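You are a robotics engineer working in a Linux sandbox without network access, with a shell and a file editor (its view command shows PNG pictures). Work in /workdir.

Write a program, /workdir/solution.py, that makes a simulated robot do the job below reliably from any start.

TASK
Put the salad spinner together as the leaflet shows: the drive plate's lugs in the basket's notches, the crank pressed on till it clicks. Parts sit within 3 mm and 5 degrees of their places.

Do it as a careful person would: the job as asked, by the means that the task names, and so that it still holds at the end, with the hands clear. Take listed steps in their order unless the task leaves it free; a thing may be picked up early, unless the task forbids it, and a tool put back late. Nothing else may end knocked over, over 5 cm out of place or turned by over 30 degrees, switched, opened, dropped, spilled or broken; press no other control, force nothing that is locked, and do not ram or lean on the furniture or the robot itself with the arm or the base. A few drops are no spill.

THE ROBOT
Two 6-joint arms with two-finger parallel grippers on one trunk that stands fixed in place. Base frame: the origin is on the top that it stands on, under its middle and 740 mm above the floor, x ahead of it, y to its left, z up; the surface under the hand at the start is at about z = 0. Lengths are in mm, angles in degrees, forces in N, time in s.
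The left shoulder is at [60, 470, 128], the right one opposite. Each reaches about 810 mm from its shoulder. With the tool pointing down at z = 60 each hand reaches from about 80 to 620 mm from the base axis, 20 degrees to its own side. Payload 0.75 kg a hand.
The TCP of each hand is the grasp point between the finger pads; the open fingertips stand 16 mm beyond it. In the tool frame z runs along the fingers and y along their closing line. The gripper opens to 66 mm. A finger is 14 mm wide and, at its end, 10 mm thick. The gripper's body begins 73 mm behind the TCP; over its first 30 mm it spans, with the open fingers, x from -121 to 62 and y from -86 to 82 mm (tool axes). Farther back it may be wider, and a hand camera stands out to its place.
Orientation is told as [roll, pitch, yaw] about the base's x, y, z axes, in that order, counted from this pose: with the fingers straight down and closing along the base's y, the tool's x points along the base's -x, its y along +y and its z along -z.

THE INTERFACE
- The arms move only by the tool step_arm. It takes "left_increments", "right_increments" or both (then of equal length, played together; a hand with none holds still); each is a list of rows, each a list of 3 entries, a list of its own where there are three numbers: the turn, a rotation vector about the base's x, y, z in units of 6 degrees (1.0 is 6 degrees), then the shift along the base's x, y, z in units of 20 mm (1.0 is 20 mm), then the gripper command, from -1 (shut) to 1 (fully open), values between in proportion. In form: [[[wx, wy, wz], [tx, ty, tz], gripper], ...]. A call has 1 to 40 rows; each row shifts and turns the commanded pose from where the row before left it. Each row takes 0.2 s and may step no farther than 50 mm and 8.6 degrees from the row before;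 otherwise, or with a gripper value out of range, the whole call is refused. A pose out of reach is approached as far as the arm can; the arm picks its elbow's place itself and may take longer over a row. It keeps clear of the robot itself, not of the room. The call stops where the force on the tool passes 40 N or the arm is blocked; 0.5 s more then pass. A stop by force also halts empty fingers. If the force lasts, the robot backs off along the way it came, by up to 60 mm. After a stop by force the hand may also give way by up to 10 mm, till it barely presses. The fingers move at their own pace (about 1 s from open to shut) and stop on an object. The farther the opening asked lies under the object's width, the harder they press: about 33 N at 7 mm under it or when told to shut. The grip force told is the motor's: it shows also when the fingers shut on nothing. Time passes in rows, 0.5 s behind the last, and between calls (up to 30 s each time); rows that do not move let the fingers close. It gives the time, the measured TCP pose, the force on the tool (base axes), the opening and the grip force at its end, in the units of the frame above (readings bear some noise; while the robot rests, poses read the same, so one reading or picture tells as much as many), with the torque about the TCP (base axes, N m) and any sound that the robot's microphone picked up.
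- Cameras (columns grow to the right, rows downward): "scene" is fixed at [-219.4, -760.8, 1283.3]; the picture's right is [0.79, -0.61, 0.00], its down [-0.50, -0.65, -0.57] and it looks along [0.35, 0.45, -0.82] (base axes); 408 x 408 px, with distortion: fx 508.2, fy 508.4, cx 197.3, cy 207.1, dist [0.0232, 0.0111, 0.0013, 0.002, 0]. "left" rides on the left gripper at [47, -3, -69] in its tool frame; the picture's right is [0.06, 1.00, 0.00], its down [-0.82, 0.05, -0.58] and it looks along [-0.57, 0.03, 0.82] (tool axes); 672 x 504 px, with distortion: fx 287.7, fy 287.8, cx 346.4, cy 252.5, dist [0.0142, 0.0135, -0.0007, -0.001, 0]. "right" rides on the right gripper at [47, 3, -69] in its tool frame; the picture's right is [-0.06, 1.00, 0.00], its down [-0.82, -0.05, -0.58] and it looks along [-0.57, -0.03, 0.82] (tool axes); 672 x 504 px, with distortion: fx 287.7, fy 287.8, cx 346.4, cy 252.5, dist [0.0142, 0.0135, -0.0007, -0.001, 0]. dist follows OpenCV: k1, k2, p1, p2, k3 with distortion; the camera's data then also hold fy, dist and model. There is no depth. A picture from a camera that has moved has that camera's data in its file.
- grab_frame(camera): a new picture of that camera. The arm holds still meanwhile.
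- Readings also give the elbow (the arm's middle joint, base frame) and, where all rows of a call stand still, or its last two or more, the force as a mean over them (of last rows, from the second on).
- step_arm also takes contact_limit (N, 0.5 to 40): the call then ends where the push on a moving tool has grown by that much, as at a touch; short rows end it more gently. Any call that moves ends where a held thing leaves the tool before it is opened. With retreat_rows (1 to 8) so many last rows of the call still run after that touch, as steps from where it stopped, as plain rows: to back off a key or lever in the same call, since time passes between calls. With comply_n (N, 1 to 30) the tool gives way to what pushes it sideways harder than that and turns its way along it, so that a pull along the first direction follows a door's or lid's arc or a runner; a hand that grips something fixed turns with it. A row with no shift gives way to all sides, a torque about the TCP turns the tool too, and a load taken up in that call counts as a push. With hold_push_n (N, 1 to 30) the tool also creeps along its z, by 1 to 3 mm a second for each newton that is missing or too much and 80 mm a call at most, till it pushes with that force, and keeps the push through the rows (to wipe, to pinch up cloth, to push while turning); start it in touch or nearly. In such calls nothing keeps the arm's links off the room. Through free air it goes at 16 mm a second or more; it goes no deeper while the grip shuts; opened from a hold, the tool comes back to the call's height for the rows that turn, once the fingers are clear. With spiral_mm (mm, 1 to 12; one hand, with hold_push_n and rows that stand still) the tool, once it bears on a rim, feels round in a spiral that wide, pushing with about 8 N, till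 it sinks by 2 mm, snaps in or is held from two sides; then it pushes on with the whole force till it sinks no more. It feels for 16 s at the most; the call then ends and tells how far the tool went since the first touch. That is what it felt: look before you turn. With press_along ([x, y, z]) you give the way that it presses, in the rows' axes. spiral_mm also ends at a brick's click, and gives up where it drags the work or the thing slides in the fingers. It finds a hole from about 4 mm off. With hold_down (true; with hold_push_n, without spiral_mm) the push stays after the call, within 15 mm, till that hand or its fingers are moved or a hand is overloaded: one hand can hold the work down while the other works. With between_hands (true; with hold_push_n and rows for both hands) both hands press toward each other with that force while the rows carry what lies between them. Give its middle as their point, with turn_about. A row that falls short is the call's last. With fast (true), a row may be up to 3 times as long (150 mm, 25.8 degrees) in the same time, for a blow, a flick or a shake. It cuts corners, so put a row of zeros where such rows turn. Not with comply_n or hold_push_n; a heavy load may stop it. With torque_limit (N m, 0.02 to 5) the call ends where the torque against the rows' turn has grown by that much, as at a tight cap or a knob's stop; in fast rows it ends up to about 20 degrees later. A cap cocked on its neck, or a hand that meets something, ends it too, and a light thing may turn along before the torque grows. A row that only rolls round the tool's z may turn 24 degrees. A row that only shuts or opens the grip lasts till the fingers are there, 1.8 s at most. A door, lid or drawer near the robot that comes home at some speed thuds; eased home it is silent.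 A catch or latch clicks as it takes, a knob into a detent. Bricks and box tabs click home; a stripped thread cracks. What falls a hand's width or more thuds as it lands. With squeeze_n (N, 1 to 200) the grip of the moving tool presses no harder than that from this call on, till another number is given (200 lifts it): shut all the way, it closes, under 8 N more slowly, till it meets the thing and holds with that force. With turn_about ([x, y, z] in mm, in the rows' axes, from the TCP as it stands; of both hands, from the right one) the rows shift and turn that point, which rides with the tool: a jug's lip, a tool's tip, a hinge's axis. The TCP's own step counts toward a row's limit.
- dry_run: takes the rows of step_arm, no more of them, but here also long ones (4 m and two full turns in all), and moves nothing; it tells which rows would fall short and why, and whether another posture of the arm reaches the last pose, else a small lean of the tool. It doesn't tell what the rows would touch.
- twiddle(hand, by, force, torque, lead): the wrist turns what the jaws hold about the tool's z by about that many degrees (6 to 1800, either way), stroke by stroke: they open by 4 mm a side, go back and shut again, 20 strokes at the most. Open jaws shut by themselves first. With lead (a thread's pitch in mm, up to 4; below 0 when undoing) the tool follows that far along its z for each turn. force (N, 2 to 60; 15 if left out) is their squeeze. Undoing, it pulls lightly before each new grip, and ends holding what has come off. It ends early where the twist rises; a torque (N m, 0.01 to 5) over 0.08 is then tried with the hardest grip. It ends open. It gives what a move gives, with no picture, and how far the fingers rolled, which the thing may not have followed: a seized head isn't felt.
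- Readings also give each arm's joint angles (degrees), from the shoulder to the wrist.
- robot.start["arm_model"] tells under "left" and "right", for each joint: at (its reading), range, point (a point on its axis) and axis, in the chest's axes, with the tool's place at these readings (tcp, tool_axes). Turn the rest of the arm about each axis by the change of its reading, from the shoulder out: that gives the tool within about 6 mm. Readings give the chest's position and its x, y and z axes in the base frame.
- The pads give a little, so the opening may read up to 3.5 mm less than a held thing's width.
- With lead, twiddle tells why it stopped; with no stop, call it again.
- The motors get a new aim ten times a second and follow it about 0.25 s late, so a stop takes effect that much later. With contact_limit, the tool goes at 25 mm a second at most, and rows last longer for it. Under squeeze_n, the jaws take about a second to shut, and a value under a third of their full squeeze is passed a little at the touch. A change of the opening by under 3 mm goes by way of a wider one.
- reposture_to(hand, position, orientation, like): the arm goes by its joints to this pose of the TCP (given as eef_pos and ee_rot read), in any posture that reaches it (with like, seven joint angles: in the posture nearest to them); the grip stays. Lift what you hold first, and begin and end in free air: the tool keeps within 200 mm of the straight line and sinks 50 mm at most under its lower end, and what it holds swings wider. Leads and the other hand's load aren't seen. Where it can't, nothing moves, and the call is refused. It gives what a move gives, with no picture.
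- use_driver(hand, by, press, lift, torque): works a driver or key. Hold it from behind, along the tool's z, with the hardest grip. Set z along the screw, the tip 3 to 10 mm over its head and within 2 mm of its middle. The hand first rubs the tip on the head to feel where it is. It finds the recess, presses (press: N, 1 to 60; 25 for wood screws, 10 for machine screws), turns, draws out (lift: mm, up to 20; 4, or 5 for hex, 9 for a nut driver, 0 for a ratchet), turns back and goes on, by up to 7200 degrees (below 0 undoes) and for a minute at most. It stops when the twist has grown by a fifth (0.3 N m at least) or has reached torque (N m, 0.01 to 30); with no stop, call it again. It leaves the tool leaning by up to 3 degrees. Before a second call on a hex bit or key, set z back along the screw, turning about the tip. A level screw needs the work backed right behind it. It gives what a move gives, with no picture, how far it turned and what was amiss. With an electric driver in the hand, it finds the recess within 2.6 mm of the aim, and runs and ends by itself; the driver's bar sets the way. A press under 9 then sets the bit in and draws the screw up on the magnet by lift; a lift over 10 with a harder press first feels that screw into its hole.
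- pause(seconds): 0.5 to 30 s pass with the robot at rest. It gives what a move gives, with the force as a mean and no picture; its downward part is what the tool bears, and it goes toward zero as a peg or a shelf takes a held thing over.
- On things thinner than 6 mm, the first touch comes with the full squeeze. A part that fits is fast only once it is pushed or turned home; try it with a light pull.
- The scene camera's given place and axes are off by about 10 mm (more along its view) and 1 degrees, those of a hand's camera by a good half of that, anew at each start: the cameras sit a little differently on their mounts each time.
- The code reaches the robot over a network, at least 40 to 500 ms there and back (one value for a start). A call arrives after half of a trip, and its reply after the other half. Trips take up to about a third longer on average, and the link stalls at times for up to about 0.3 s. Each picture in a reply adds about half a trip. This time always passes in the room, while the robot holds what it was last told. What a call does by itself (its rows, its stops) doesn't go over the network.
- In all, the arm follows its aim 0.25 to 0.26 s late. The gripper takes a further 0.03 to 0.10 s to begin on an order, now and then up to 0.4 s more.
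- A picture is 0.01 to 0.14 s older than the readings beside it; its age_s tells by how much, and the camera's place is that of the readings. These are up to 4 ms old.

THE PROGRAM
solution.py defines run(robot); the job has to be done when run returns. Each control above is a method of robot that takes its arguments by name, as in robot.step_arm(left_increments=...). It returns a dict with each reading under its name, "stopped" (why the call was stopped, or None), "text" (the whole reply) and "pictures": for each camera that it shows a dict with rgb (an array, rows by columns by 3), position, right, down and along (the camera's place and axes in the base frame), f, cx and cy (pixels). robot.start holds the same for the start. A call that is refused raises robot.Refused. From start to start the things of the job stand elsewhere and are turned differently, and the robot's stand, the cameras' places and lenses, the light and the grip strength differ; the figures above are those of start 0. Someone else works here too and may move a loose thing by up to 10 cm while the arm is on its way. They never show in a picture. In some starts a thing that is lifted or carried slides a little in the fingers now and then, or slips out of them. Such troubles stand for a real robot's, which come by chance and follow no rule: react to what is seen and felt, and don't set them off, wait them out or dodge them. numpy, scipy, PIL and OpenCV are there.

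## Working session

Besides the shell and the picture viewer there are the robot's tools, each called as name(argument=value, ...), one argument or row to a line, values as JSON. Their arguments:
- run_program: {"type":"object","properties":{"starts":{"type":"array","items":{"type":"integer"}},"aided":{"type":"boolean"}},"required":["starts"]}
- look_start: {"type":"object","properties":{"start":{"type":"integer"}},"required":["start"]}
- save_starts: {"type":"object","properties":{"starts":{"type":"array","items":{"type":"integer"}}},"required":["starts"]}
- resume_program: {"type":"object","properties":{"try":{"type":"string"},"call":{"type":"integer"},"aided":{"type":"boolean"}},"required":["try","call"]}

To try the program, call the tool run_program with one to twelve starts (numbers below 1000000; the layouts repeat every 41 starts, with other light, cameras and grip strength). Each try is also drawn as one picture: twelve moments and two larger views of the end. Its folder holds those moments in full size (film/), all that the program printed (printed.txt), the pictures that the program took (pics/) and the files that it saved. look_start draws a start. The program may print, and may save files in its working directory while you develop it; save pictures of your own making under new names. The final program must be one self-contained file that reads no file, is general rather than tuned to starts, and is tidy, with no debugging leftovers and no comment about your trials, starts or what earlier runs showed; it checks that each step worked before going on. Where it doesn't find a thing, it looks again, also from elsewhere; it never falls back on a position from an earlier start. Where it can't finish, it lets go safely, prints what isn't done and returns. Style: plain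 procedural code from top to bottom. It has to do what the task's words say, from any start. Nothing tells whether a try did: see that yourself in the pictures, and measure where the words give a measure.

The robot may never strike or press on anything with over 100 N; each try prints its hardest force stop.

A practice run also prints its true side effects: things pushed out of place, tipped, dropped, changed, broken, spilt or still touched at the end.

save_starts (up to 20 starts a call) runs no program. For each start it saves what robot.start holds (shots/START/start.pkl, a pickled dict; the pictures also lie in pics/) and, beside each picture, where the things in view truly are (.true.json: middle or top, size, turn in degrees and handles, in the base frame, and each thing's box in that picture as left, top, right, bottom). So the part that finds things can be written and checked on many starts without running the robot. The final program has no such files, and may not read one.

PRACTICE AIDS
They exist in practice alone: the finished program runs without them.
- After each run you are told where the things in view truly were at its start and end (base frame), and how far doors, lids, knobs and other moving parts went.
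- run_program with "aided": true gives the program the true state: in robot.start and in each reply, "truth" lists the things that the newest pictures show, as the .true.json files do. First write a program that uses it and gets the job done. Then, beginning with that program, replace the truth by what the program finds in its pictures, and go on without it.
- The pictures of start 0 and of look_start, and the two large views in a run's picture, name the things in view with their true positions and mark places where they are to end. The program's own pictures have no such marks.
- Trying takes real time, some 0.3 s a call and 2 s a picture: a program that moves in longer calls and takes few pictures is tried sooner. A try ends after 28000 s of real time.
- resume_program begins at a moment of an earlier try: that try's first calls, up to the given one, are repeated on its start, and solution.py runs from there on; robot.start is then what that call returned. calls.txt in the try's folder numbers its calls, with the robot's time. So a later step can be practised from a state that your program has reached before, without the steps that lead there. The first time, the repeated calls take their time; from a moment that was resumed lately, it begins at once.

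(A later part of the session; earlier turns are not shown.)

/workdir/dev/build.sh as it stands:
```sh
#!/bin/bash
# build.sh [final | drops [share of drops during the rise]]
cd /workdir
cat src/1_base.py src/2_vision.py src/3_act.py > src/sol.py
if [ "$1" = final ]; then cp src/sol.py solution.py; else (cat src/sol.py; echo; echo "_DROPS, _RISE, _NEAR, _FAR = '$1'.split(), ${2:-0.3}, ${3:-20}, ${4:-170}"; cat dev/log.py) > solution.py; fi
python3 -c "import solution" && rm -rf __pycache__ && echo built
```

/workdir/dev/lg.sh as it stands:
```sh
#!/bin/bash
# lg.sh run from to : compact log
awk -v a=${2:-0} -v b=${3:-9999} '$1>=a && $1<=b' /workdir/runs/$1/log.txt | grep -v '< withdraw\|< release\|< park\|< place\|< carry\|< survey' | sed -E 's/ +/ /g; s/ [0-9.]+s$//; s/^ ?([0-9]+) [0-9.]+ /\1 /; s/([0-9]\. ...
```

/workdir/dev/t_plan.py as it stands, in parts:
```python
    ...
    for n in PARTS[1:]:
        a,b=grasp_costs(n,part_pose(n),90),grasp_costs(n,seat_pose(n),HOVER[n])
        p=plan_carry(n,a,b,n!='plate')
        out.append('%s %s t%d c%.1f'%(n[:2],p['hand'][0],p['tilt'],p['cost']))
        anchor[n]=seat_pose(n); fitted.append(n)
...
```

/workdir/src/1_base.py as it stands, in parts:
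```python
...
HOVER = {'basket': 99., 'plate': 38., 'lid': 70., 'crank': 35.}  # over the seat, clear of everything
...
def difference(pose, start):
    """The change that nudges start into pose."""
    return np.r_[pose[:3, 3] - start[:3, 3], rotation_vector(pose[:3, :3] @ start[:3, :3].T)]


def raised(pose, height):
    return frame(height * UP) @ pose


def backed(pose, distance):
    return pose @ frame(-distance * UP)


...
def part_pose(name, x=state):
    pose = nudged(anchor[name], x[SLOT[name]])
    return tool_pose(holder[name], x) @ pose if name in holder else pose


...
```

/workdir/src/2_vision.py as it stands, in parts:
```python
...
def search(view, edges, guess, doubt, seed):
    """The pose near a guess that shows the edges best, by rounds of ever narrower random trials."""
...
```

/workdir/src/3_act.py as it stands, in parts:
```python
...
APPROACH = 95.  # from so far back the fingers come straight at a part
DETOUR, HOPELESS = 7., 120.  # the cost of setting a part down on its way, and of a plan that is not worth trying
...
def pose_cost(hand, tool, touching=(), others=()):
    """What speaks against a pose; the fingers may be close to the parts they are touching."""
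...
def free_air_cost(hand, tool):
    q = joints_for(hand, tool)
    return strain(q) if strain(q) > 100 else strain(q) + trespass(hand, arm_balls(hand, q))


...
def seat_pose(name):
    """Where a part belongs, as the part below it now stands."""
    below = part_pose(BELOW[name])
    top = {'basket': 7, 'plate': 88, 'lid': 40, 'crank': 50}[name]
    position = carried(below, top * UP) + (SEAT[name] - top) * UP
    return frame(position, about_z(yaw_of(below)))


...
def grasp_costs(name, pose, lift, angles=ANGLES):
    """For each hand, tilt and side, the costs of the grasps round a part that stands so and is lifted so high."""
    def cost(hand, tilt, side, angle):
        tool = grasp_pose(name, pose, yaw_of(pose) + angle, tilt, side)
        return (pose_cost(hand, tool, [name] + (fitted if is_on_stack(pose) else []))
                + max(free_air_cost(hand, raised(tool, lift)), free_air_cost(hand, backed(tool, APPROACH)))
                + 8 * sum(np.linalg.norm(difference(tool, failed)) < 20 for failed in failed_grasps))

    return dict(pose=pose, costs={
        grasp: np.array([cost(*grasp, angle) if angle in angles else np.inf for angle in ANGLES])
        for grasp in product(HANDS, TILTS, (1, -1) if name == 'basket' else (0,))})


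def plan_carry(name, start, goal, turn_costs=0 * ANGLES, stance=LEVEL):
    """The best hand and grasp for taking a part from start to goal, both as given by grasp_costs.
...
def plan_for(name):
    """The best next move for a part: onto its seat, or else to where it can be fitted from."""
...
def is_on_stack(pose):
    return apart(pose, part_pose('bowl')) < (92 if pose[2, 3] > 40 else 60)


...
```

```bash
cd /workdir; python3 - <<'E'
p='src/3_act.py'; s=open(p).read()
old=s[s.index("        return (pose_cost(hand, tool, [name] + (fitted if is_on_stack(pose)"):s.index("    return dict(pose=pose, costs={")]
new='''        total = pose_cost(hand, tool, touching)
        if total < HOPELESS:
            total += max(free_air_cost(hand, raised(tool, lift)),
                         *(pose_cost(hand, backed(tool, share * APPROACH), touching) for share in (.5, 1)))
        return total + 8 * sum(np.linalg.norm(difference(tool, failed)) < 20 for failed in failed_grasps)

    touching = [name] + (fitted if is_on_stack(pose) else [])
'''
s=s.replace(old,new); open(p,'w').write(s)
p='dev/t_plan.py'; s=open(p).read()
s=s.replace("""        a,b=grasp_costs(n,part_pose(n),90),grasp_costs(n,seat_pose(n),HOVER[n])
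        p=plan_carry(n,a,b,n!='plate')
""","""        p=plan_for(n)
""").replace("out.append('%s %s t%d c%.1f'%(n[:2],p['hand'][0],p['tilt'],p['cost']))","out.append('%s %s t%d c%.1f%s'%(n[:2],p['hand'][0],p['tilt'],p['cost'],'' if p.get('to_seat') else ' RELAY'))")
open(p,'w').write(s)
E
sed -n '/^def grasp_costs/,/^def plan_carry/p' src/3_act.py; dev/build.sh "crank crank"; (python3 dev/t_plan.py $(seq 0 19) > /tmp/p1.txt &  python3 dev/t_plan.py $(seq 20 39) > /tmp/p2.txt; wait); cat /tmp/p1.txt /tmp/p2.txt
```

```text
def grasp_costs(name, pose, lift, angles=ANGLES):
    """For each hand, tilt and side, the costs of the grasps round a part that stands so and is lifted so high."""
    def cost(hand, tilt, side, angle):
        tool = grasp_pose(name, pose, yaw_of(pose) + angle, tilt, side)
        total = pose_cost(hand, tool, touching)
        if total < HOPELESS:
            total += max(free_air_cost(hand, raised(tool, lift)),
                         *(pose_cost(hand, backed(tool, share * APPROACH), touching) for share in (.5, 1)))
        return total + 8 * sum(np.linalg.norm(difference(tool, failed)) < 20 for failed in failed_grasps)

    touching = [name] + (fitted if is_on_stack(pose) else [])
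    return dict(pose=pose, costs={
        grasp: np.array([cost(*grasp, angle) if angle in angles else np.inf for angle in ANGLES])
        for grasp in product(HANDS, TILTS, (1, -1) if name == 'basket' else (0,))})


def plan_carry(name, start, goal, turn_costs=0 * ANGLES, stance=LEVEL):
built
0 ba l t14 c0.1 | pl r t14 c0.0 | li r t14 c0.0 | cr l t-2 c9.1 RELAY 14s
1 ba l t14 c0.0 | pl r t14 c0.0 | li r t14 c0.0 | cr l t-10 c5.0 8s
2 ba l t14 c0.0 | pl r t14 c0.0 | li r t14 c0.2 | cr l t14 c0.3 8s
3 ba l t14 c0.0 | pl r t14 c0.0 | li r t14 c0.0 | cr l t14 c0.3 9s
4 ba l t14 c0.0 | pl r t14 c0.0 | li r t14 c0.0 | cr l t14 c1.0 8s
5 ba l t14 c0.0 | pl l t22 c0.2 | li r t30 c5.1 | cr l t6 c0.3 8s
6 ba l t14 c0.0 | pl l t22 c0.3 | li r t30 c4.4 | cr l t6 c1.3 8s
7 ba l t14 c0.0 | pl r t14 c0.1 | li r t14 c0.6 | cr l t14 c1.0 8s
8 ba l t14 c0.1 | pl r t14 c0.1 | li r t14 c0.4 | cr l t14 c0.9 8s
9 ba l t14 c0.0 | pl r t22 c0.2 | li r t22 c0.2 | cr l t14 c0.3 8s
10 ba l t6 c0.3 | pl r t14 c0.0 | li r t6 c0.2 | cr l t14 c0.3 9s
11 ba l t14 c0.1 | pl r t30 c0.8 | li r t22 c3.9 | cr l t14 c0.1 9s
12 ba l t14 c0.0 | pl r t14 c0.0 | li r t14 c0.0 | cr l t14 c0.3 9s
13 ba l t14 c0.2 | pl r t14 c0.0 | li r t14 c0.0 | cr l t14 c3.8 9s
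14 ba l t14 c0.0 | pl r t14 c0.0 | li r t14 c0.0 | cr l t14 c0.0 9s
15 ba l t14 c0.0 | pl r t14 c0.0 | li r t14 c0.0 | cr l t14 c1.2 8s
16 ba l t14 c0.0 | pl r t14 c0.0 | li r t14 c0.0 | cr l t14 c0.8 9s
17 ba l t14 c0.0 | pl r t14 c0.0 | li r t14 c0.0 | cr l t14 c0.4 9s
18 ba l t14 c0.0 | pl r t22 c0.2 | li r t22 c0.5 | cr l t6 c0.9 9s
19 ba l t14 c0.0 | pl r t14 c0.0 | li r t14 c0.1 | cr l t14 c1.7 8s
20 ba l t14 c0.0 | pl r t14 c0.0 | li r t14 c0.0 | cr l t14 c0.6 9s
21 ba l t14 c0.1 | pl l t14 c0.0 | li r t14 c7.0 RELAY | cr l t6 c0.6 14s
22 ba l t14 c0.0 | pl r t14 c0.0 | li r t14 c0.0 | cr l t14 c1.0 9s
23 ba l t14 c0.0 | pl l t22 c0.2 | li r t22 c2.7 | cr l t6 c0.3 9s
24 ba l t14 c0.0 | pl r t14 c0.1 | li r t14 c0.4 | cr l t-10 c6.6 8s
25 ba l t14 c0.0 | pl r t14 c0.0 | li r t14 c0.1 | cr l t-18 c7.9 12s
26 ba l t14 c0.0 | pl r t14 c0.1 | li r t14 c0.7 | cr l t14 c1.0 9s
27 ba l t14 c0.1 | pl r t30 c1.2 | li r t22 c5.7 | cr l t14 c0.0 8s
28 ba l t14 c0.0 | pl r t14 c0.0 | li r t14 c0.0 | cr l t14 c0.3 9s
29 ba l t14 c0.0 | pl r t14 c0.1 | li r t22 c0.2 | cr l t14 c0.8 9s
30 ba l t14 c0.0 | pl r t14 c0.0 | li r t14 c0.0 | cr l t14 c0.4 9s
31 ba l t14 c0.0 | pl r t14 c0.0 | li r t14 c0.0 | cr l t14 c1.5 9s
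32 ba l t14 c0.0 | pl r t14 c0.0 | li r t14 c0.0 | cr l t14 c1.4 9s
33 ba l t14 c0.0 | pl r t14 c0.0 | li r t14 c0.5 | cr l t14 c0.4 9s
34 ba l t14 c0.0 | pl l t22 c0.2 | li r t30 c3.4 | cr l t-2 c1.6 9s
35 ba l t14 c0.0 | pl r t14 c0.1 | li r t14 c1.5 | cr l t6 c0.6 9s
36 ba l t14 c0.0 | pl r t14 c0.0 | li r t14 c0.0 | cr l t14 c1.0 9s
37 ba l t14 c0.0 | pl r t22 c0.2 | li r t22 c0.5 | cr l t14 c0.5 9s
38 ba l t14 c0.0 | pl r t22 c0.2 | li r t22 c1.6 | cr l t6 c1.6 8s
39 ba l t14 c0.0 | pl r t14 c0.0 | li r t14 c0.2 | cr l t14 c0.0 8s
```

run_program(
  starts=[2,3,9,12,16,23],
  aided=true,
)

```text
start 2: the program ran to its end; ended at 633 s after 289 calls; force stops 1, the hardest at 55 N; side effects: none; picture: runs/025_start2/film.png
truly, at the start (base frame, mm): spinner bowl middle [302.0, 27.0, 43.0], turned -86.0 degrees; spinner basket middle [335.0, 242.0, 52.0], turned 4.0 degrees; drive plate middle [306.0, -170.0, 31.0], turned -94.0 degrees; spinner lid middle [296.0, -452.0, 29.0], turned -175.0 degrees; spinner crank middle [294.0, 423.0, 27.0], turned 48.0 degrees; cream cutting board middle [307.0, 287.0, 4.0], turned -90.0 degrees; blue cutting board middle [310.0, -295.0, 4.0], turned -90.0 degrees; salad spinner leaflet middle [560.0, 63.0, 133.0], turned -87.0 degrees
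truly, at the end (base frame, mm): spinner bowl middle [311.0, 21.0, 43.0], turned -87.0 degrees; spinner basket middle [311.0, 21.0, 51.0], turned 1.0 degrees; drive plate middle [310.0, 21.0, 113.0], turned -89.0 degrees; spinner lid middle [309.0, 21.0, 99.0], turned -162.0 degrees; spinner crank middle [224.0, 49.0, 21.0], turned -22.0 degrees; blue cutting board middle [310.0, -295.0, 4.0], turned -90.0 degrees; cream cutting board middle [307.0, 287.0, 4.0], turned -90.0 degrees; grater housing middle [370.0, -610.0, 76.0], turned -90.0 degrees; grater crank middle [256.0, -595.0, 12.0], turned 162.0 degrees
The basket is in place.
The plate is in place.
The lid is in place.
The crank has slipped out of the fingers.
The crank has slipped out of the fingers.
The crank has slipped out of the fingers.
The crank has slipped out of the fingers.
The crank lies where no hand can take it.
Not done: crank

start 3: the program ran to its end; ended at 478 s after 274 calls; force stops 0; side effects: none; picture: runs/025_start3/film.png
truly, at the start (base frame, mm): spinner bowl middle [279.0, 7.0, 43.0], turned -92.0 degrees; spinner basket middle [276.0, 216.0, 52.0], turned -67.0 degrees; drive plate middle [202.0, -191.0, 31.0], turned 5.0 degrees; spinner lid middle [346.0, -425.0, 29.0], turned 119.0 degrees; spinner crank middle [270.0, 391.0, 27.0], turned 53.0 degrees; cream cutting board middle [268.0, 289.0, 4.0], turned -87.0 degrees; blue cutting board middle [298.0, -293.0, 4.0], turned -88.0 degrees; salad spinner leaflet middle [564.0, 52.0, 133.0], turned -78.0 degrees
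truly, at the end (base frame, mm): spinner bowl middle [279.0, 7.0, 43.0], turned -92.0 degrees; spinner basket middle [279.0, 7.0, 51.0], turned -54.0 degrees; spinner lid middle [279.0, 7.0, 99.0], turned 127.0 degrees; spinner crank middle [263.0, 30.0, 140.0], turned 34.0 degrees; blue cutting board middle [298.0, -293.0, 4.0], turned -88.0 degrees; cream cutting board middle [268.0, 292.0, 4.0], turned -87.0 degrees; grater housing middle [370.0, -610.0, 76.0], turned -90.0 degrees; grater crank middle [256.0, -595.0, 12.0], turned 162.0 degrees
The basket is in place.
The plate is in place.
The lid is in place.
The crank has slipped out of the fingers.
The crank has slipped out of the fingers.
The crank is in place.

start 9: the program ran to its end; ended at 415 s after 239 calls; force stops 0; side effects: none; picture: runs/025_start9/film.png
truly, at the start (base frame, mm): spinner bowl middle [333.0, 39.0, 43.0], turned -86.0 degrees; spinner basket middle [200.0, 295.0, 52.0], turned -82.0 degrees; drive plate middle [202.0, -183.0, 31.0], turned -79.0 degrees; spinner lid middle [395.0, -391.0, 29.0], turned 177.0 degrees; spinner crank middle [401.0, 374.0, 27.0], turned -150.0 degrees; blue cutting board middle [310.0, -295.0, 4.0], turned -90.0 degrees; cream cutting board middle [299.0, 324.0, 4.0], turned -99.0 degrees; salad spinner leaflet middle [610.0, 39.0, 133.0], turned -86.0 degrees
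truly, at the end (base frame, mm): spinner bowl middle [333.0, 39.0, 43.0], turned -86.0 degrees; spinner basket middle [332.0, 39.0, 51.0], turned -72.0 degrees; spinner lid middle [333.0, 38.0, 99.0], turned -165.0 degrees; spinner crank middle [357.0, 26.0, 140.0], turned -118.0 degrees; cream cutting board middle [299.0, 324.0, 4.0], turned -99.0 degrees; blue cutting board middle [310.0, -295.0, 4.0], turned -90.0 degrees; grater housing middle [370.0, -610.0, 76.0], turned -90.0 degrees; grater crank middle [256.0, -595.0, 12.0], turned 162.0 degrees
The basket is in place.
The plate is in place.
The lid is in place.
The crank has slipped out of the fingers.
The crank has slipped out of the fingers.
The crank is in place.

start 12: the program ran to its end; ended at 459 s after 241 calls; force stops 0; side effects: none; picture: runs/025_start12/film.png
truly, at the start (base frame, mm): spinner bowl middle [316.0, 11.0, 43.0], turned -87.0 degrees; spinner basket middle [308.0, 219.0, 52.0], turned -67.0 degrees; drive plate middle [276.0, -202.0, 31.0], turned 164.0 degrees; spinner lid middle [307.0, -424.0, 29.0], turned 6.0 degrees; spinner crank middle [314.0, 372.0, 27.0], turned 33.0 degrees; cream cutting board middle [320.0, 279.0, 4.0], turned -92.0 degrees; blue cutting board middle [303.0, -299.0, 4.0], turned -86.0 degrees; salad spinner leaflet middle [602.0, 31.0, 133.0], turned -81.0 degrees
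truly, at the end (base frame, mm): spinner bowl middle [316.0, 11.0, 43.0], turned -87.0 degrees; spinner basket middle [316.0, 11.0, 51.0], turned -55.0 degrees; spinner lid middle [315.0, 11.0, 99.0], turned 13.0 degrees; spinner crank middle [330.0, -12.0, 140.0], turned -146.0 degrees; blue cutting board middle [303.0, -299.0, 4.0], turned -86.0 degrees; cream cutting board middle [320.0, 279.0, 4.0], turned -92.0 degrees; grater housing middle [370.0, -610.0, 76.0], turned -90.0 degrees; grater crank middle [256.0, -595.0, 12.0], turned 162.0 degrees
The basket is in place.
The plate is in place.
The lid is in place.
The crank has slipped out of the fingers.
The crank has slipped out of the fingers.
The crank is in place.

start 16: the program ran to its end; ended at 504 s after 276 calls; force stops 0; side effects: none; picture: runs/025_start16/film.png
truly, at the start (base frame, mm): spinner bowl middle [287.0, 6.0, 43.0], turned -91.0 degrees; spinner basket middle [331.0, 224.0, 52.0], turned 10.0 degrees; drive plate middle [280.0, -192.0, 31.0], turned -106.0 degrees; spinner lid middle [298.0, -402.0, 29.0], turned -96.0 degrees; spinner crank middle [275.0, 449.0, 24.0], turned 65.0 degrees; cream cutting board middle [313.0, 283.0, 4.0], turned -85.0 degrees; salad spinner leaflet middle [565.0, 69.0, 133.0], turned -92.0 degrees; blue cutting board middle [279.0, -303.0, 4.0], turned -96.0 degrees
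truly, at the end (base frame, mm): spinner bowl middle [287.0, 6.0, 43.0], turned -91.0 degrees; spinner basket middle [288.0, 5.0, 51.0], turned 18.0 degrees; spinner lid middle [288.0, 6.0, 99.0], turned -102.0 degrees; spinner crank middle [264.0, 20.0, 140.0], turned 61.0 degrees; blue cutting board middle [279.0, -303.0, 4.0], turned -96.0 degrees; cream cutting board middle [313.0, 283.0, 4.0], turned -85.0 degrees; grater housing middle [370.0, -610.0, 76.0], turned -90.0 degrees; grater crank middle [256.0, -595.0, 12.0], turned 162.0 degrees
The basket is in place.
The plate is in place.
The lid is in place.
The crank has slipped out of the fingers.
The crank has slipped out of the fingers.
The crank has slipped out of the fingers.
The crank has slipped out of the fingers.
The crank is in place.

start 23: the program ran to its end; ended at 590 s after 229 calls; force stops 0; side effects: none; picture: runs/025_start23/film.png
truly, at the start (base frame, mm): spinner bowl middle [238.0, 113.0, 43.0], turned -90.0 degrees; spinner basket middle [257.0, 319.0, 52.0], turned 32.0 degrees; drive plate middle [245.0, -86.0, 31.0], turned -106.0 degrees; spinner lid middle [204.0, -281.0, 29.0], turned 177.0 degrees; spinner crank middle [279.0, 502.0, 27.0], turned -119.0 degrees; grater housing middle [320.0, -510.0, 76.0], turned -90.0 degrees; cheese grater leaflet middle [544.0, -640.0, 133.0], turned -90.0 degrees; cream cutting board middle [240.0, 371.0, 4.0], turned -92.0 degrees; salad spinner leaflet middle [529.0, 116.0, 133.0], turned -104.0 degrees; blue cutting board middle [243.0, -197.0, 4.0], turned -96.0 degrees
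truly, at the end (base frame, mm): spinner bowl middle [238.0, 113.0, 43.0], turned -90.0 degrees; spinner basket middle [237.0, 114.0, 51.0], turned 34.0 degrees; drive plate middle [236.0, 113.0, 113.0], turned -146.0 degrees; spinner lid middle [237.0, 112.0, 99.0], turned -176.0 degrees; spinner crank middle [162.0, 323.0, 20.0], turned 121.0 degrees; grater housing middle [320.0, -510.0, 76.0], turned -90.0 degrees; cream cutting board middle [240.0, 371.0, 4.0], turned -92.0 degrees; grater crank middle [206.0, -495.0, 12.0], turned 162.0 degrees; blue cutting board middle [243.0, -197.0, 4.0], turned -96.0 degrees; cheese grater leaflet middle [544.0, -640.0, 133.0], turned -90.0 degrees; salad spinner leaflet middle [532.0, 112.0, 133.0], turned -103.0 degrees; cheddar cube middle [310.0, -755.0, 24.0], turned -82.0 degrees; small cheese slab middle [310.0, -755.0, 3.0], turned -90.0 degrees
The basket is in place.
The plate is in place.
The lid has slipped out of the fingers.
The lid is in place.
The crank has slipped out of the fingers.
The crank is not to be found.
Not done: crank
```

```bash
cd /workdir; python3 dev/chk.py 025; grep -n "PROVOKED\|STOPPED\|plan_for\|< locate" runs/025_start2/log.txt | cut -c1-230 | tail -n +4; echo; grep -n "PROVOKED\|STOPPED\|plan_for\|< locate" runs/025_start16/log.txt | cut -c1-230| tail -n +4
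```

```text
025_start12 OK off [0, 2, 1, 1] | b 0 p 0 l 0 c 1 | attempts 13 locate 3 alignF 2 closeF 1 watchF 0 down 2 stop 2 reach 0 chi>15 3 
025_start16 OK off [1, 1, 1, 1] | b 1 p 0 l 1 c 0 | attempts 13 locate 4 alignF 2 closeF 0 watchF 0 down 1 stop 3 reach 0 chi>15 1 
025_start2 BAD [np.float64(7.0), np.float64(90.0), np.float64(78.0), np.float64(-1.0)] off [0, 1, 2, 97] | b 0 p 1 l 1 | attempts 16 locate 6 alignF 1 closeF 5 watchF 0 down 0 stop 4 reach 0 chi>15 5 
025_start23 BAD [np.float64(7.0), np.float64(90.0), np.float64(78.0), np.float64(-11.0)] off [1, 2, 1, 230] | b 1 p 2 | attempts 8 locate 2 alignF 2 closeF 0 watchF 0 down 0 stop 2 reach 0 chi>15 2 
025_start3 OK off [0, 1, 0, 1] | b 1 p 2 l 1 c 1 | attempts 13 locate 2 alignF 1 closeF 1 watchF 0 down 2 stop 2 reach 0 chi>15 4 
025_start9 OK off [1, 1, 1, 0] | b 1 p 1 l 1 c 1 | attempts 12 locate 2 alignF 2 closeF 0 watchF 0 down 2 stop 2 reach 0 chi>15 0 
235:119  187.3   < plan_for PLAN cost=0.3 hand=left tilt=14.0 side=0.0 heading=317.6 last_heading=318.1 to_seat=1.0 goal (299.2 26.3 120.0 y18.1 t0.0) stance 0 cpu 1.5
255:132  211.7       . left 20 [309.2 271.2  54.7] F [ 8.7 -7.  -1.6] gap 0.1  STOPPED stopped in row 11 (left hand): the held thing left the tool; the commanded pose is now the measured one 
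269:140  230.2   < locate True cpu 5.5
271:140  230.2   < plan_for PLAN cost=0.3 hand=left tilt=14.0 side=0.0 heading=313.3 last_heading=318.1 to_seat=1.0 goal (299.2 26.5 120.2 y18.1 t0.0) stance 0 cpu 1.8
291:153  249.4       . left 19 [308.5 229.4  50.9] F [ 6.7 -9.4 -3. ] gap 0.0  STOPPED stopped in row 12 (left hand): the held thing left the tool; the commanded pose is now the measured one 
303:159  263.6   < locate True cpu 3.1
305:159  263.6   < plan_for PLAN cost=0.3 hand=left tilt=14.0 side=0.0 heading=312.4 last_heading=318.1 to_seat=1.0 goal (299.3 26.6 120.2 y18.1 t0.0) stance 0 cpu 1.6
332:177  294.4   < locate True cpu 3.0
334:177  294.4   < plan_for PLAN cost=0.3 hand=left tilt=14.0 side=0.0 heading=313.4 last_heading=318.1 to_seat=1.0 goal (299.3 26.7 120.2 y18.1 t0.0) stance 0 cpu 1.6
361:192  315.3       PROVOKED DROP crank
362:193  320.6       . left 4 [303.4  97.3 178.2] F [-2.2  2.8  0.1] gap 0.0  STOPPED the held thing left the tool 
378:203  351.2   < locate True cpu 9.7
380:203  351.2   < plan_for PLAN cost=36.1 hand=left tilt=22.0 side=0.0 heading=341.2 last_heading=285.0 goal (300.1 307.2 4.0 y0.0 t0.0) stance 90 cpu 11.9
408:222  435.9   < locate True cpu 16.8
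410:222  435.9   < plan_for PLAN cost=40.1 hand=left tilt=30.0 side=0.0 heading=298.9 last_heading=270.0 goal (300.1 307.2 4.0 y0.0 t0.0) stance 90 cpu 12.0
431:234  470.4   < plan_for PLAN cost=31.9 hand=left tilt=22.0 side=0.0 heading=327.8 last_heading=315.0 goal (300.1 307.2 4.0 y0.0 t0.0) stance 90 cpu 12.6
443:243  498.6       . left 4 [180.4  39.5  34.9] F [-2.2  0.7  4.8] gap 40.1  STOPPED stopped in row 3 (left hand): the force on the tool passed its limit at 55 N (the readings are from after the stop); the commanded pose is now 
453:247  502.2   < plan_for PLAN cost=44.3 hand=left tilt=22.0 side=0.0 heading=349.7 last_heading=330.0 goal (300.1 307.2 4.0 y0.0 t0.0) stance 90 cpu 11.8
476:261  534.5   < plan_for PLAN cost=47.5 hand=right tilt=22.0 side=0.0 heading=359.6 last_heading=30.0 goal (300.2 -172.8 4.0 y0.0 t0.0) stance 90 cpu 12.7
509:285  617.6   < locate True cpu 12.7
511:285  617.6   < plan_for PLAN cost=123.2 hand=right tilt=14.0 side=0.0 heading=261.6 last_heading=33.0 to_seat=1.0 goal (299.3 26.9 120.1 y18.0 t0.0) stance 0 cpu 5.7

244:126  220.5   < plan_for PLAN cost=1.6 hand=left tilt=14.0 side=0.0 heading=335.9 last_heading=332.8 to_seat=1.0 goal (290.8 4.5 119.8 y-12.2 t0.0) stance 0 cpu 1.6
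265:140  250.5       . left 28 [295.3 185.2  81. ] F [ 1.4 -0.2  5.6] gap 0.0  STOPPED stopped in row 23 (left hand): the held thing left the tool; the commanded pose is now the measured one 
277:146  266.4   < locate True cpu 3.1
279:146  266.4   < plan_for PLAN cost=0.3 hand=left tilt=14.0 side=0.0 heading=333.0 last_heading=332.8 to_seat=1.0 goal (290.8 4.9 119.9 y-12.2 t0.0) stance 0 cpu 1.6
306:164  301.8   < locate True cpu 3.1
308:164  301.8   < plan_for PLAN cost=0.3 hand=left tilt=14.0 side=0.0 heading=336.5 last_heading=332.9 to_seat=1.0 goal (290.9 5.0 119.9 y-12.1 t0.0) stance 0 cpu 1.6
337:181  329.4       PROVOKED DROP crank
338:182  334.5       . left 2 [300.3 138.9 181. ] F [-4.4  6.4 -2.1] gap 0.2  STOPPED the held thing left the tool 
350:188  348.4   < locate True cpu 1.2
352:188  348.4   < plan_for PLAN cost=4.3 hand=left tilt=22.0 side=0.0 heading=245.5 last_heading=257.9 to_seat=1.0 goal (291.0 5.1 119.9 y-12.1 t0.0) stance 0 cpu 1.6
380:204  373.8       PROVOKED DROP crank
381:205  379.4       . left 3 [317.2  67.8 181. ] F [-1.3  2.8  1.6] gap 0.1  STOPPED the held thing left the tool 
393:211  392.7   < locate True cpu 4.2
395:211  392.7   < plan_for PLAN cost=7.8 hand=left tilt=6.0 side=0.0 heading=354.2 last_heading=0.0 goal (290.0 285.0 6.0 y0.0 t0.0) stance 0 cpu 6.7
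430:231  438.5   < plan_for PLAN cost=0.5 hand=left tilt=14.0 side=0.0 heading=357.2 last_heading=332.8 to_seat=1.0 goal (291.0 5.2 120.0 y-12.2 t0.0) stance 0 cpu 1.8
```

```bash
cd /workdir; n=$(grep "PROVOKED" runs/025_start23/log.txt | head -1 | awk '{print $1}'); dev/lg.sh 025_start23 $n 230 | grep -v '^[0-9]* \. ' | cut -c1-200 | head -70
```

```text
135 SEE right crank track 0.78/81 miss [ 1.7 1.7 -0.4 1.2 1. 0.7] chi 2 (251.8 290.5 153.2 y-10.4 t3.3) TRUE(247 289 151 y-101 t3)
135 SEE right lid track 0.94/270 miss [ 0.2 0.9 -0.4 -0. -0.1 -7.8] chi 1 (243.2 112.9 76.2 y0.0 t0.3) TRUE(237 112 78 y-176 t0)
135 align crank 35.0 3
135 dropping crank at [ 5.8 87.4 147. ]
135 PROVOKED DROP crank
136 < align False cpu 0.0
138 < attempt True cpu 3.1
138 attempt crank
138 locate crank
140 SEE left crank detect 0.66/58 (486.0 -49.8 -0.9 y-49.9 t15.4) TRUE(186 337 -11 y121 t159)
142 not right crank track 0.17/94 detect 0.38/61 TRUE(186 337 -11 y121 t159)
142 park left
145 not right crank detect 0.37/51 TRUE(186 337 -11 y121 t159)
147 not left crank detect 0.58/79 TRUE(186 337 -11 y121 t159)
149 not right crank detect 0.43/78 TRUE(186 337 -11 y121 t159)
151 not left crank detect 0.50/62 TRUE(186 337 -11 y121 t159)
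153 SEE left crank detect 0.64/58 (478.3 -19.7 21.7 y-39.1 t13.5) TRUE(186 337 -11 y121 t159)
155 not right crank track 0.23/92 detect 0.44/61 TRUE(186 337 -11 y121 t159)
157 not left crank detect 0.24/77 TRUE(186 337 -11 y121 t159)
159 not left crank detect 0.28/57 TRUE(186 337 -11 y121 t159)
161 not left crank detect 0.47/75 TRUE(186 337 -11 y121 t159)
163 not left crank detect 0.59/57 TRUE(186 337 -11 y121 t159)
165 not left crank detect 0.33/87 TRUE(186 337 -11 y121 t159)
167 not left crank detect 0.52/85 TRUE(186 337 -11 y121 t159)
169 not right crank detect 0.48/95 TRUE(186 337 -11 y121 t159)
171 not right crank detect 0.59/70 TRUE(186 337 -11 y121 t159)
173 not left crank detect 0.32/64 TRUE(186 337 -11 y121 t159)
175 not right crank detect 0.39/58 TRUE(186 337 -11 y121 t159)
177 not right crank detect 0.31/62 TRUE(186 337 -11 y121 t159)
179 not right crank detect 0.25/71 TRUE(186 337 -11 y121 t159)
189 not left crank detect 0.62/68 TRUE(186 337 -11 y121 t159)
191 not left crank detect 0.51/88 TRUE(186 337 -11 y121 t159)
193 not left crank detect 0.53/69 TRUE(186 337 -11 y121 t159)
195 not left crank detect 0.31/82 TRUE(186 337 -11 y121 t159)
197 not left crank detect 0.45/55 TRUE(186 337 -11 y121 t159)
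199 not left crank detect 0.52/92 TRUE(186 337 -11 y121 t159)
201 not left crank detect 0.49/62 TRUE(186 337 -11 y121 t159)
203 not left crank detect 0.40/92 TRUE(186 337 -11 y121 t159)
205 not right crank detect 0.55/71 TRUE(186 337 -11 y121 t159)
207 not right crank detect 0.42/57 TRUE(186 337 -11 y121 t159)
211 not right crank detect 0.47/58 TRUE(186 337 -11 y121 t159)
213 not right crank detect 0.59/79 TRUE(186 337 -11 y121 t159)
215 not right crank detect 0.49/81 TRUE(186 337 -11 y121 t159)
217 not right crank detect 0.49/78 TRUE(186 337 -11 y121 t159)
219 not right crank detect 0.42/54 TRUE(186 337 -11 y121 t159)
221 SEE right crank detect 0.68/72 (144.1 275.8 23.7 y96.7 t5.1) TRUE(186 337 -11 y121 t159)
223 not left crank track 0.35/87 detect 0.48/89 TRUE(186 337 -11 y121 t159)
225 not right crank track 0.00/0 TRUE(186 337 -11 y121 t159)
225 < locate False cpu 110.5
225 < attempt False cpu 110.5
225 park left
226 park right
227 left errors [ 0.5 0.4 -0.3 -0.4 -0.7 -1.2 0. 0. -0. 0. -0. 0. -0.3 -0.2 -0.6 -0.1 -0.1 0.1]
227 right errors [ 0.4 0.5 -0.5 0. -2.4 -3.5 0. -0. -0. -0. -0. -0. -0.1 -0. -0.6 -0.2 0.1 -0. ]
227 END bowl (243.5 113.9 -0.3 y0.0 t0.1) TRUE(238 113 0 y-90 t0)
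227 END basket (242.6 113.6 6.6 y34.4 t0.3) TRUE(237 114 7 y34 t0)
227 END crank (144.1 275.8 23.7 y96.7 t5.1) TRUE(186 337 -11 y121 t159)
227 END plate (242.6 112.5 89.9 y-55.5 t0.3) TRUE(236 113 90 y-146 t0)
227 END lid (243.2 112.9 76.2 y0.0 t0.3) TRUE(237 112 78 y-176 t0)
227 cpu 143.5
```

```bash
cd /workdir; cat > dev/slips.py <<'E'
import glob,re,sys
for d in sorted(glob.glob('runs/0*_start*')):
    if int(d[5:8])<int(sys.argv[1]): continue
    try: L=open(d+'/log.txt').read().splitlines()
    except Exception: continue
    part=None; prov=-9; t0=0; ctx=''; picks={}
    for i,l in enumerate(L):
        w=l.split()
        if len(w)<4: continue
        if w[2]=='pick': part=w[3]
        if w[2] in('carry','align','lower','press','set_down','pick','release'): ctx=' '.join(w[2:3]+w[4:5])
        if 'PROVOKED' in l: prov=i
        m=re.search(r'\. (left|right) (\d+) \[([^\]]*)\].*gap ([\d.]+)',l)
        if m and 'left the tool' in l and i-prov>2:
            after=[x for x in L[i:i+60] if 'is_seated' in x and part in x.split('seat (')[0]]
            a=re.search(r'(\([^)]*\)) seat',after[0]).group(1) if after and 'seat (' in after[0] else ''
            print(d[5:],part,ctx,'tcp',m.group(3),'->',a)
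E
python3 dev/slips.py 10; ls -d runs/0*_start* | awk -F/ '{print substr($2,1,3)}' | uniq -c | tr '\n' ' '
```

```text
017_start1 basket carry 285.0000048018454 tcp 242.4 227.7 195.7 -> 
017_start16 crank carry 334.804430668672 tcp 299.8 288.6  51.9 -> 
017_start21 crank carry 349.94054168184954 tcp 373.5 395.  186.7 -> 
017_start24 lid pick tcp  282.8 -386.8   79.  -> 
020_start24 basket carry 186 tcp 285.7 306.  198.  -> (295.1 309.0 6.8 y-13.4 t0.2)
021_start1 plate align 38.0 tcp 273.9  23.3 186.3 -> (274.8 24.5 0.0 y0.0 t0.0)
021_start8 lid carry 201 tcp  312.5 -198.3  123.8 -> (311.4 -199.5 0.0 y0.0 t0.0)
021_start8 crank carry 177.1 tcp 182.7  93.5 152.5 -> (182.3 92.6 0.0 y0.0 t0.0)
022_start14 basket lower tcp 362.2  43.9 113.8 -> (298.9 11.2 6.1 y-71.7 t0.3)
025_start16 crank carry 177.1 tcp 295.3 185.2  81.  -> (302.4 237.0 4.3 y153.0 t2.0)
025_start2 crank carry 177.1 tcp 309.2 271.2  54.7 -> (310.7 355.4 6.9 y133.3 t0.7)
025_start2 crank carry 177.1 tcp 308.5 229.4  50.9 -> (310.0 295.9 6.2 y132.4 t0.3)
025_start23 lid align 70.0 tcp 241.6 102.5 196.1 -> (243.7 112.7 76.3 y-0.1 t0.3)
      1 002       1 004       2 005       4 007       1 008       2 009       1 010       1 011       1 012       1 013       1 014       1 015       1 016       8 017       1 018       4 019       1 020       8 021      10 022       6 023       1 024       6 025 
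```

```bash
cd /workdir; dev/lg.sh 025_start2 192 290 | grep -v '^[0-9]* \. \(left\|right\) [0-9]* \[[^]]*\] F \[[^]]*\] gap [0-9.]* *$' | grep -v 'attempt\|park\|pick\|is_seated' | cut -c1-170 | head -80
```

```text
192 SEE right crank track 0.77/82 miss [ 0.7 2.3 -1.1 -0.2 0.3 -1.8] chi 1 (307.8 201.9 152.5 y152.7 t0.8) TRUE(312 202 153 y63 t1)
192 SEE right lid track 0.94/271 miss [ 0.1 0.6 -0.4 -0. -0. -0.3] chi 0 (299.7 26.7 76.7 y18.0 t0.4) TRUE(301 26 78 y-161 t0)
192 align crank 35.0 3
192 dropping crank at [ 2.6 73.6 142.5]
192 PROVOKED DROP crank
193 . left 4 [303.4 97.3 178.2] F [-2.2 2.8 0.1] gap 0.0 STOPPED the held thing left the tool 
193 < align False cpu 0.0
195 locate crank
197 not left crank detect 0.41/93 TRUE(228 95 -17 y104 t164)
199 not right crank detect 0.53/93 TRUE(228 95 -17 y104 t164)
201 SEE left crank detect 0.64/97 (170.4 72.7 12.0 y0.5 t79.9) TRUE(228 95 -17 y104 t164)
203 SEE left crank track 0.65/98 miss [ 0.4 0.6 -1.5 6.6 3. -0.8] chi 11 (170.8 73.0 11.2 y1.5 t76.9) TRUE(228 95 -17 y104 t164)
203 < locate True cpu 9.7
203 < plan_for PLAN cost=36.1 hand=left tilt=22.0 side=0.0 heading=341.2 last_heading=285.0 goal (300.1 307.2 4.0 y0.0 t0.0) stance 90 cpu 11.9
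206 not left crank track 0.36/95 detect 0.54/79 TRUE(228 95 -17 y104 t164)
206 < close_in False cpu 3.5
210 locate crank
212 SEE left crank detect 0.72/91 (169.1 75.1 6.5 y7.9 t45.0) TRUE(228 95 -17 y104 t164)
214 not left crank track 0.51/93 detect 0.51/97 TRUE(228 95 -17 y104 t164)
216 SEE right crank detect 0.65/93 (168.8 84.9 13.0 y22.7 t58.2) TRUE(228 95 -17 y104 t164)
218 not left crank track 0.41/99 detect 0.60/87 TRUE(228 95 -17 y104 t164)
220 SEE left crank track 0.24/97 detect 0.67/96 (172.1 70.9 8.5 y1.1 t75.0) TRUE(228 95 -17 y104 t164)
222 SEE left crank track 0.54/96 miss [-1.1 2.5 1.6 2.8 5.5 -3. ] chi 7 (171.4 72.1 9.0 y1.6 t73.8) TRUE(228 95 -17 y104 t164)
222 < locate True cpu 16.8
222 < plan_for PLAN cost=40.1 hand=left tilt=30.0 side=0.0 heading=298.9 last_heading=270.0 goal (300.1 307.2 4.0 y0.0 t0.0) stance 90 cpu 12.0
225 SEE left crank track 0.58/93 miss [ 1.9 -1.4 -5.5 8.2 6.3 -0.6] chi 39 (171.6 71.7 7.7 y3.1 t70.7) TRUE(228 95 -17 y104 t164)
227 SEE left crank track 0.60/80 miss [ 0.4 -0.5 0.3 0.1 1.3 -0.4] chi 1 (171.8 71.6 8.0 y3.3 t70.7) TRUE(228 95 -17 y104 t164)
230 SEE left crank track 0.29/40 detect 0.75/55 (173.0 61.9 10.6 y46.5 t87.3) TRUE(180 70 0 y-100 t90)
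230 < close_in False cpu 3.4
233 not right crank track 0.00/0 TRUE(180 70 0 y-100 t90)
234 SEE left crank track 0.81/96 miss [ 0.7 -1.2 -1.3 2.7 4. 0.3] chi 5 (173.3 61.5 10.5 y44.4 t90.3) TRUE(180 70 0 y-100 t90)
234 < plan_for PLAN cost=31.9 hand=left tilt=22.0 side=0.0 heading=327.8 last_heading=315.0 goal (300.1 307.2 4.0 y0.0 t0.0) stance 90 cpu 12.6
237 SEE left crank track 0.69/96 miss [ 0.5 -0.9 -0.6 1.7 1.6 0.8] chi 3 (173.5 61.2 10.3 y44.5 t91.2) TRUE(180 70 0 y-100 t90)
239 SEE left crank track 0.78/86 miss [-0.2 0.4 0.6 -0.2 0.4 -0.2] chi 0 (173.4 61.4 10.5 y44.2 t91.2) TRUE(180 70 0 y-100 t90)
243 . left 4 [180.4 39.5 34.9] F [-2.2 0.7 4.8] gap 40.1 STOPPED stopped in row 3 (left hand): the force on the tool passed its limit at 55 N (the readings are from after
243 < close_in False cpu 0.5
246 not right crank track 0.00/0 TRUE(188 56 0 y-94 t90)
247 SEE left crank track 0.76/93 miss [ 8.6 -15.6 0.1 0.7 0.5 6.7] chi 240 (182.0 45.8 10.6 y51.1 t92.0) TRUE(188 56 0 y-94 t90)
247 < plan_for PLAN cost=44.3 hand=left tilt=22.0 side=0.0 heading=349.7 last_heading=330.0 goal (300.1 307.2 4.0 y0.0 t0.0) stance 90 cpu 11.8
250 SEE left crank track 0.70/94 miss [ 0.8 -0.4 -0.9 0.9 0.3 0.7] chi 1 (182.4 45.5 10.1 y51.8 t92.4) TRUE(188 56 0 y-94 t90)
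252 SEE left crank track 0.72/83 miss [-0.5 0.6 1.3 -0.4 0.3 -0.6] chi 1 (182.0 46.0 11.1 y51.3 t92.4) TRUE(188 56 0 y-94 t90)
257 SEE left crank track 0.75/57 miss [ 6.6 -6.5 -0.4 -1.8 -4.6 7.7] chi 213 (188.6 39.5 10.7 y60.3 t87.7) TRUE(199 33 -2 y-49 t84)
257 < close_in False cpu 0.8
260 not right crank track 0.00/0 TRUE(197 49 0 y-80 t90)
261 SEE left crank track 0.72/93 miss [4. 0.3 0.6 0.9 4.9 3.7] chi 30 (190.8 39.4 10.3 y61.5 t91.2) TRUE(197 49 0 y-80 t90)
261 < plan_for PLAN cost=47.5 hand=right tilt=22.0 side=0.0 heading=359.6 last_heading=30.0 goal (300.2 -172.8 4.0 y0.0 t0.0) stance 90 cpu 12.7
264 SEE right crank track 0.73/93 miss [ 2.1 -0.2 1. 0.1 1.9 2.2] chi 7 (191.6 39.2 10.6 y62.0 t92.0) TRUE(197 49 0 y-80 t90)
267 SEE right crank track 0.78/87 miss [-0.2 0.2 1.4 -1.5 0.4 0.4] chi 3 (191.4 39.3 11.1 y61.5 t91.8) TRUE(197 49 0 y-80 t90)
272 not right crank track 0.56/54 detect 0.39/72 TRUE(213 37 -2 y-33 t67)
272 < close_in False cpu 2.9
275 locate crank
277 not left crank detect 0.56/95 TRUE(214 24 -1 y-22 t51)
279 not right crank detect 0.57/85 TRUE(214 24 -1 y-22 t51)
281 not left crank detect 0.52/92 TRUE(214 24 -1 y-22 t51)
283 SEE right crank detect 0.74/92 (199.5 30.5 5.9 y68.6 t50.4) TRUE(214 24 -1 y-22 t51)
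285 SEE left crank track 0.72/98 miss [ 2.2 -4.8 -4.8 -11.3 -0.6 -3. ] chi 26 (199.9 28.5 5.4 y66.6 t47.4) TRUE(214 24 -1 y-22 t51)
285 < locate True cpu 12.7
285 < plan_for PLAN cost=123.2 hand=right tilt=14.0 side=0.0 heading=261.6 last_heading=33.0 to_seat=1.0 goal (299.3 26.9 120.1 y18.0 t0.0) stance 0 cpu 5.7
287 left errors [ 0.7 -0.8 0.3 -1.5 0.8 -5.4 -0. 0. 0. -0. 0. -0. 0.1 0.3 -0.5 0.2 0.1 -0.1]
287 right errors [ 0.1 -0.1 -0.2 -0.3 0.6 2.7 -0. 0. 0. -0. 0. 0. 0.4 -0.3 -0.4 -0.1 0. 0.1]
287 END bowl (300.0 27.3 0.1 y0.0 t0.2) TRUE(311 21 0 y-87 t0)
287 END basket (300.2 27.4 6.6 y2.2 t0.4) TRUE(311 21 7 y1 t0)
287 END crank (199.9 28.5 5.4 y66.6 t47.4) TRUE(214 24 -1 y-22 t51)
287 END plate (300.0 27.2 89.5 y2.1 t0.3) TRUE(310 21 90 y-89 t0)
287 END lid (299.6 26.8 76.6 y18.0 t0.4) TRUE(309 21 78 y-162 t0)
287 cpu 161.6
```

```bash
cd /workdir; cat dev/rl.py; ls dev; ls runs/025_start23/pics | sed -n '60,66p'; head -3 runs/025_start23/calls.txt | cut -c1-200; grep -n "^13[6-9]\|^140" runs/025_start23/calls.txt | cut -c1-120; sed -n 136,142p runs/025_start23/calls.txt | cut -c1-120
```

```text
import sys,glob,pickle,os,importlib
sys.path.insert(0,'/workdir/src')
import numpy as np, cv2
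from PIL import Image, ImageDraw
np.set_printoptions(precision=1,suppress=True,linewidth=190)
def load(run):
    d=f'/workdir/runs/{run}'
    calls,fits,mount,tm=pickle.load(open(d+'/calls.pkl','rb'))
    files=sorted([f for f in glob.glob(d+'/pics/*.png') if not os.path.basename(f).startswith('000')],key=lambda f:int(os.path.basename(f).split('_')[0]))
    pics={}; k=0
    for i,(name,kw,rep) in enumerate(calls):
        if name=='grab_frame':
            assert kw['camera'] in files[k],(i,files[k])
            pics[i]=files[k]; k+=1
    return calls,fits,mount,tm,pics
def picture(run_data,i,hand=None):
    calls,fits,mount,tm,pics=run_data
    if i==0:
        f=os.path.dirname(next(iter(pics.values())))+f'/000_{hand}.png'
    else:
        hand=calls[i][1]['camera']; f=pics[i]
    return hand,dict(calls[i][2]['pictures'][hand],rgb=np.array(Image.open(f).convert('RGB')))
def overlay(S,p,name,pose,half=None,N=420,edges=None,label='',col=(255,0,0)):
    if edges is None: edges=np.vstack(S.MODELS[name](S.inverse(pose)[:3,3]))
    px=S.pixels(p,S.carried(pose,edges[:,:3]))
    c=(px.min(0)+px.max(0))/2
    half=half or max(np.ptp(px,axis=0).max()/2+20,40)
    x0,y0=int(c[0]-half),int(c[1]-half); w=int(2*half)
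    im=Image.fromarray(p['rgb']).crop((x0,y0,x0+w,y0+w)).resize((N,N),Image.BICUBIC)
    d=ImageDraw.Draw(im)
    for (x,y) in (px+.5-[x0,y0])*N/w: d.ellipse((x-1,y-1,x+1,y+1),fill=col)
    im=im.rotate(180); ImageDraw.Draw(im).text((3,3),label,fill=(255,255,0))
    return im
def sheet(ims,cols,out):
    w,h=ims[0].size
    M=Image.new('RGB',(w*cols,h*((len(ims)+cols-1)//cols)))
    for i,im in enumerate(ims): M.paste(im,(w*(i%cols),h*(i//cols)))
    M.save(out)
if __name__=='__main__':
    # rl.py out cols run:call[:part] ...
    import sol as S
    ims=[]; cache={}
    for a in sys.argv[3:]:
        a=a.split(':'); D=cache.get(a[0]) or cache.setdefault(a[0],load(a[0])); i=int(a[1])
        h,p=picture(D,i,a[3] if len(a)>3 else None)
        if len(a)>2 and a[2]:
            f=[f for f in D[1] if f[0]==i and f[2]==a[2] and f[1]==h][-1]
            ims.append(overlay(S,p,a[2],f[4],label=f'{a[0]} {i} {h} {f[5]:.2f}'))
        else:
            im=Image.fromarray(p['rgb']).rotate(180); ImageDraw.Draw(im).text((3,3),f'{a[0]} {i} {h}',fill=(255,255,0)); ims.append(im)
    sheet(ims,int(sys.argv[2]),sys.argv[1])
base0.py
build.sh
chk.py
crop.py
drops.py
dry.py
eA.py
eB.py
eC.py
eD.py
eE.py
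eF.py
fing.pkl
fing.py
fr1.py
fr2.py
kerr.py
kin.py
lg.sh
log.py
m1.py
m2.py
mont.py
moved.py
o_basket.pkl
o_bowl.pkl
o_crank.pkl
o_lid.pkl
o_plate.pkl
rl.py
slips.py
src_v1
src_v2
sum.py
t.py
t_bowl.py
t_fall.py
t_false.py
t_plan.py
t_start.py
v0.py
v1.py
v2.py
081_left.png
084_left.json
084_left.png
085_right.json
085_right.png
089_left.json
089_left.png
1 12.1 s step_arm
2 12.4 s grab_frame
3 17.9 s step_arm
136:136 263.1 s step_arm
137:137 265.1 s step_arm
138:138 266.8 s step_arm
139:139 268.6 s step_arm
140:140 271.2 s step_arm
136 263.1 s step_arm
137 265.1 s step_arm
138 266.8 s step_arm
139 268.6 s step_arm
140 271.2 s step_arm
141 276.4 s step_arm
142 276.7 s grab_frame
```

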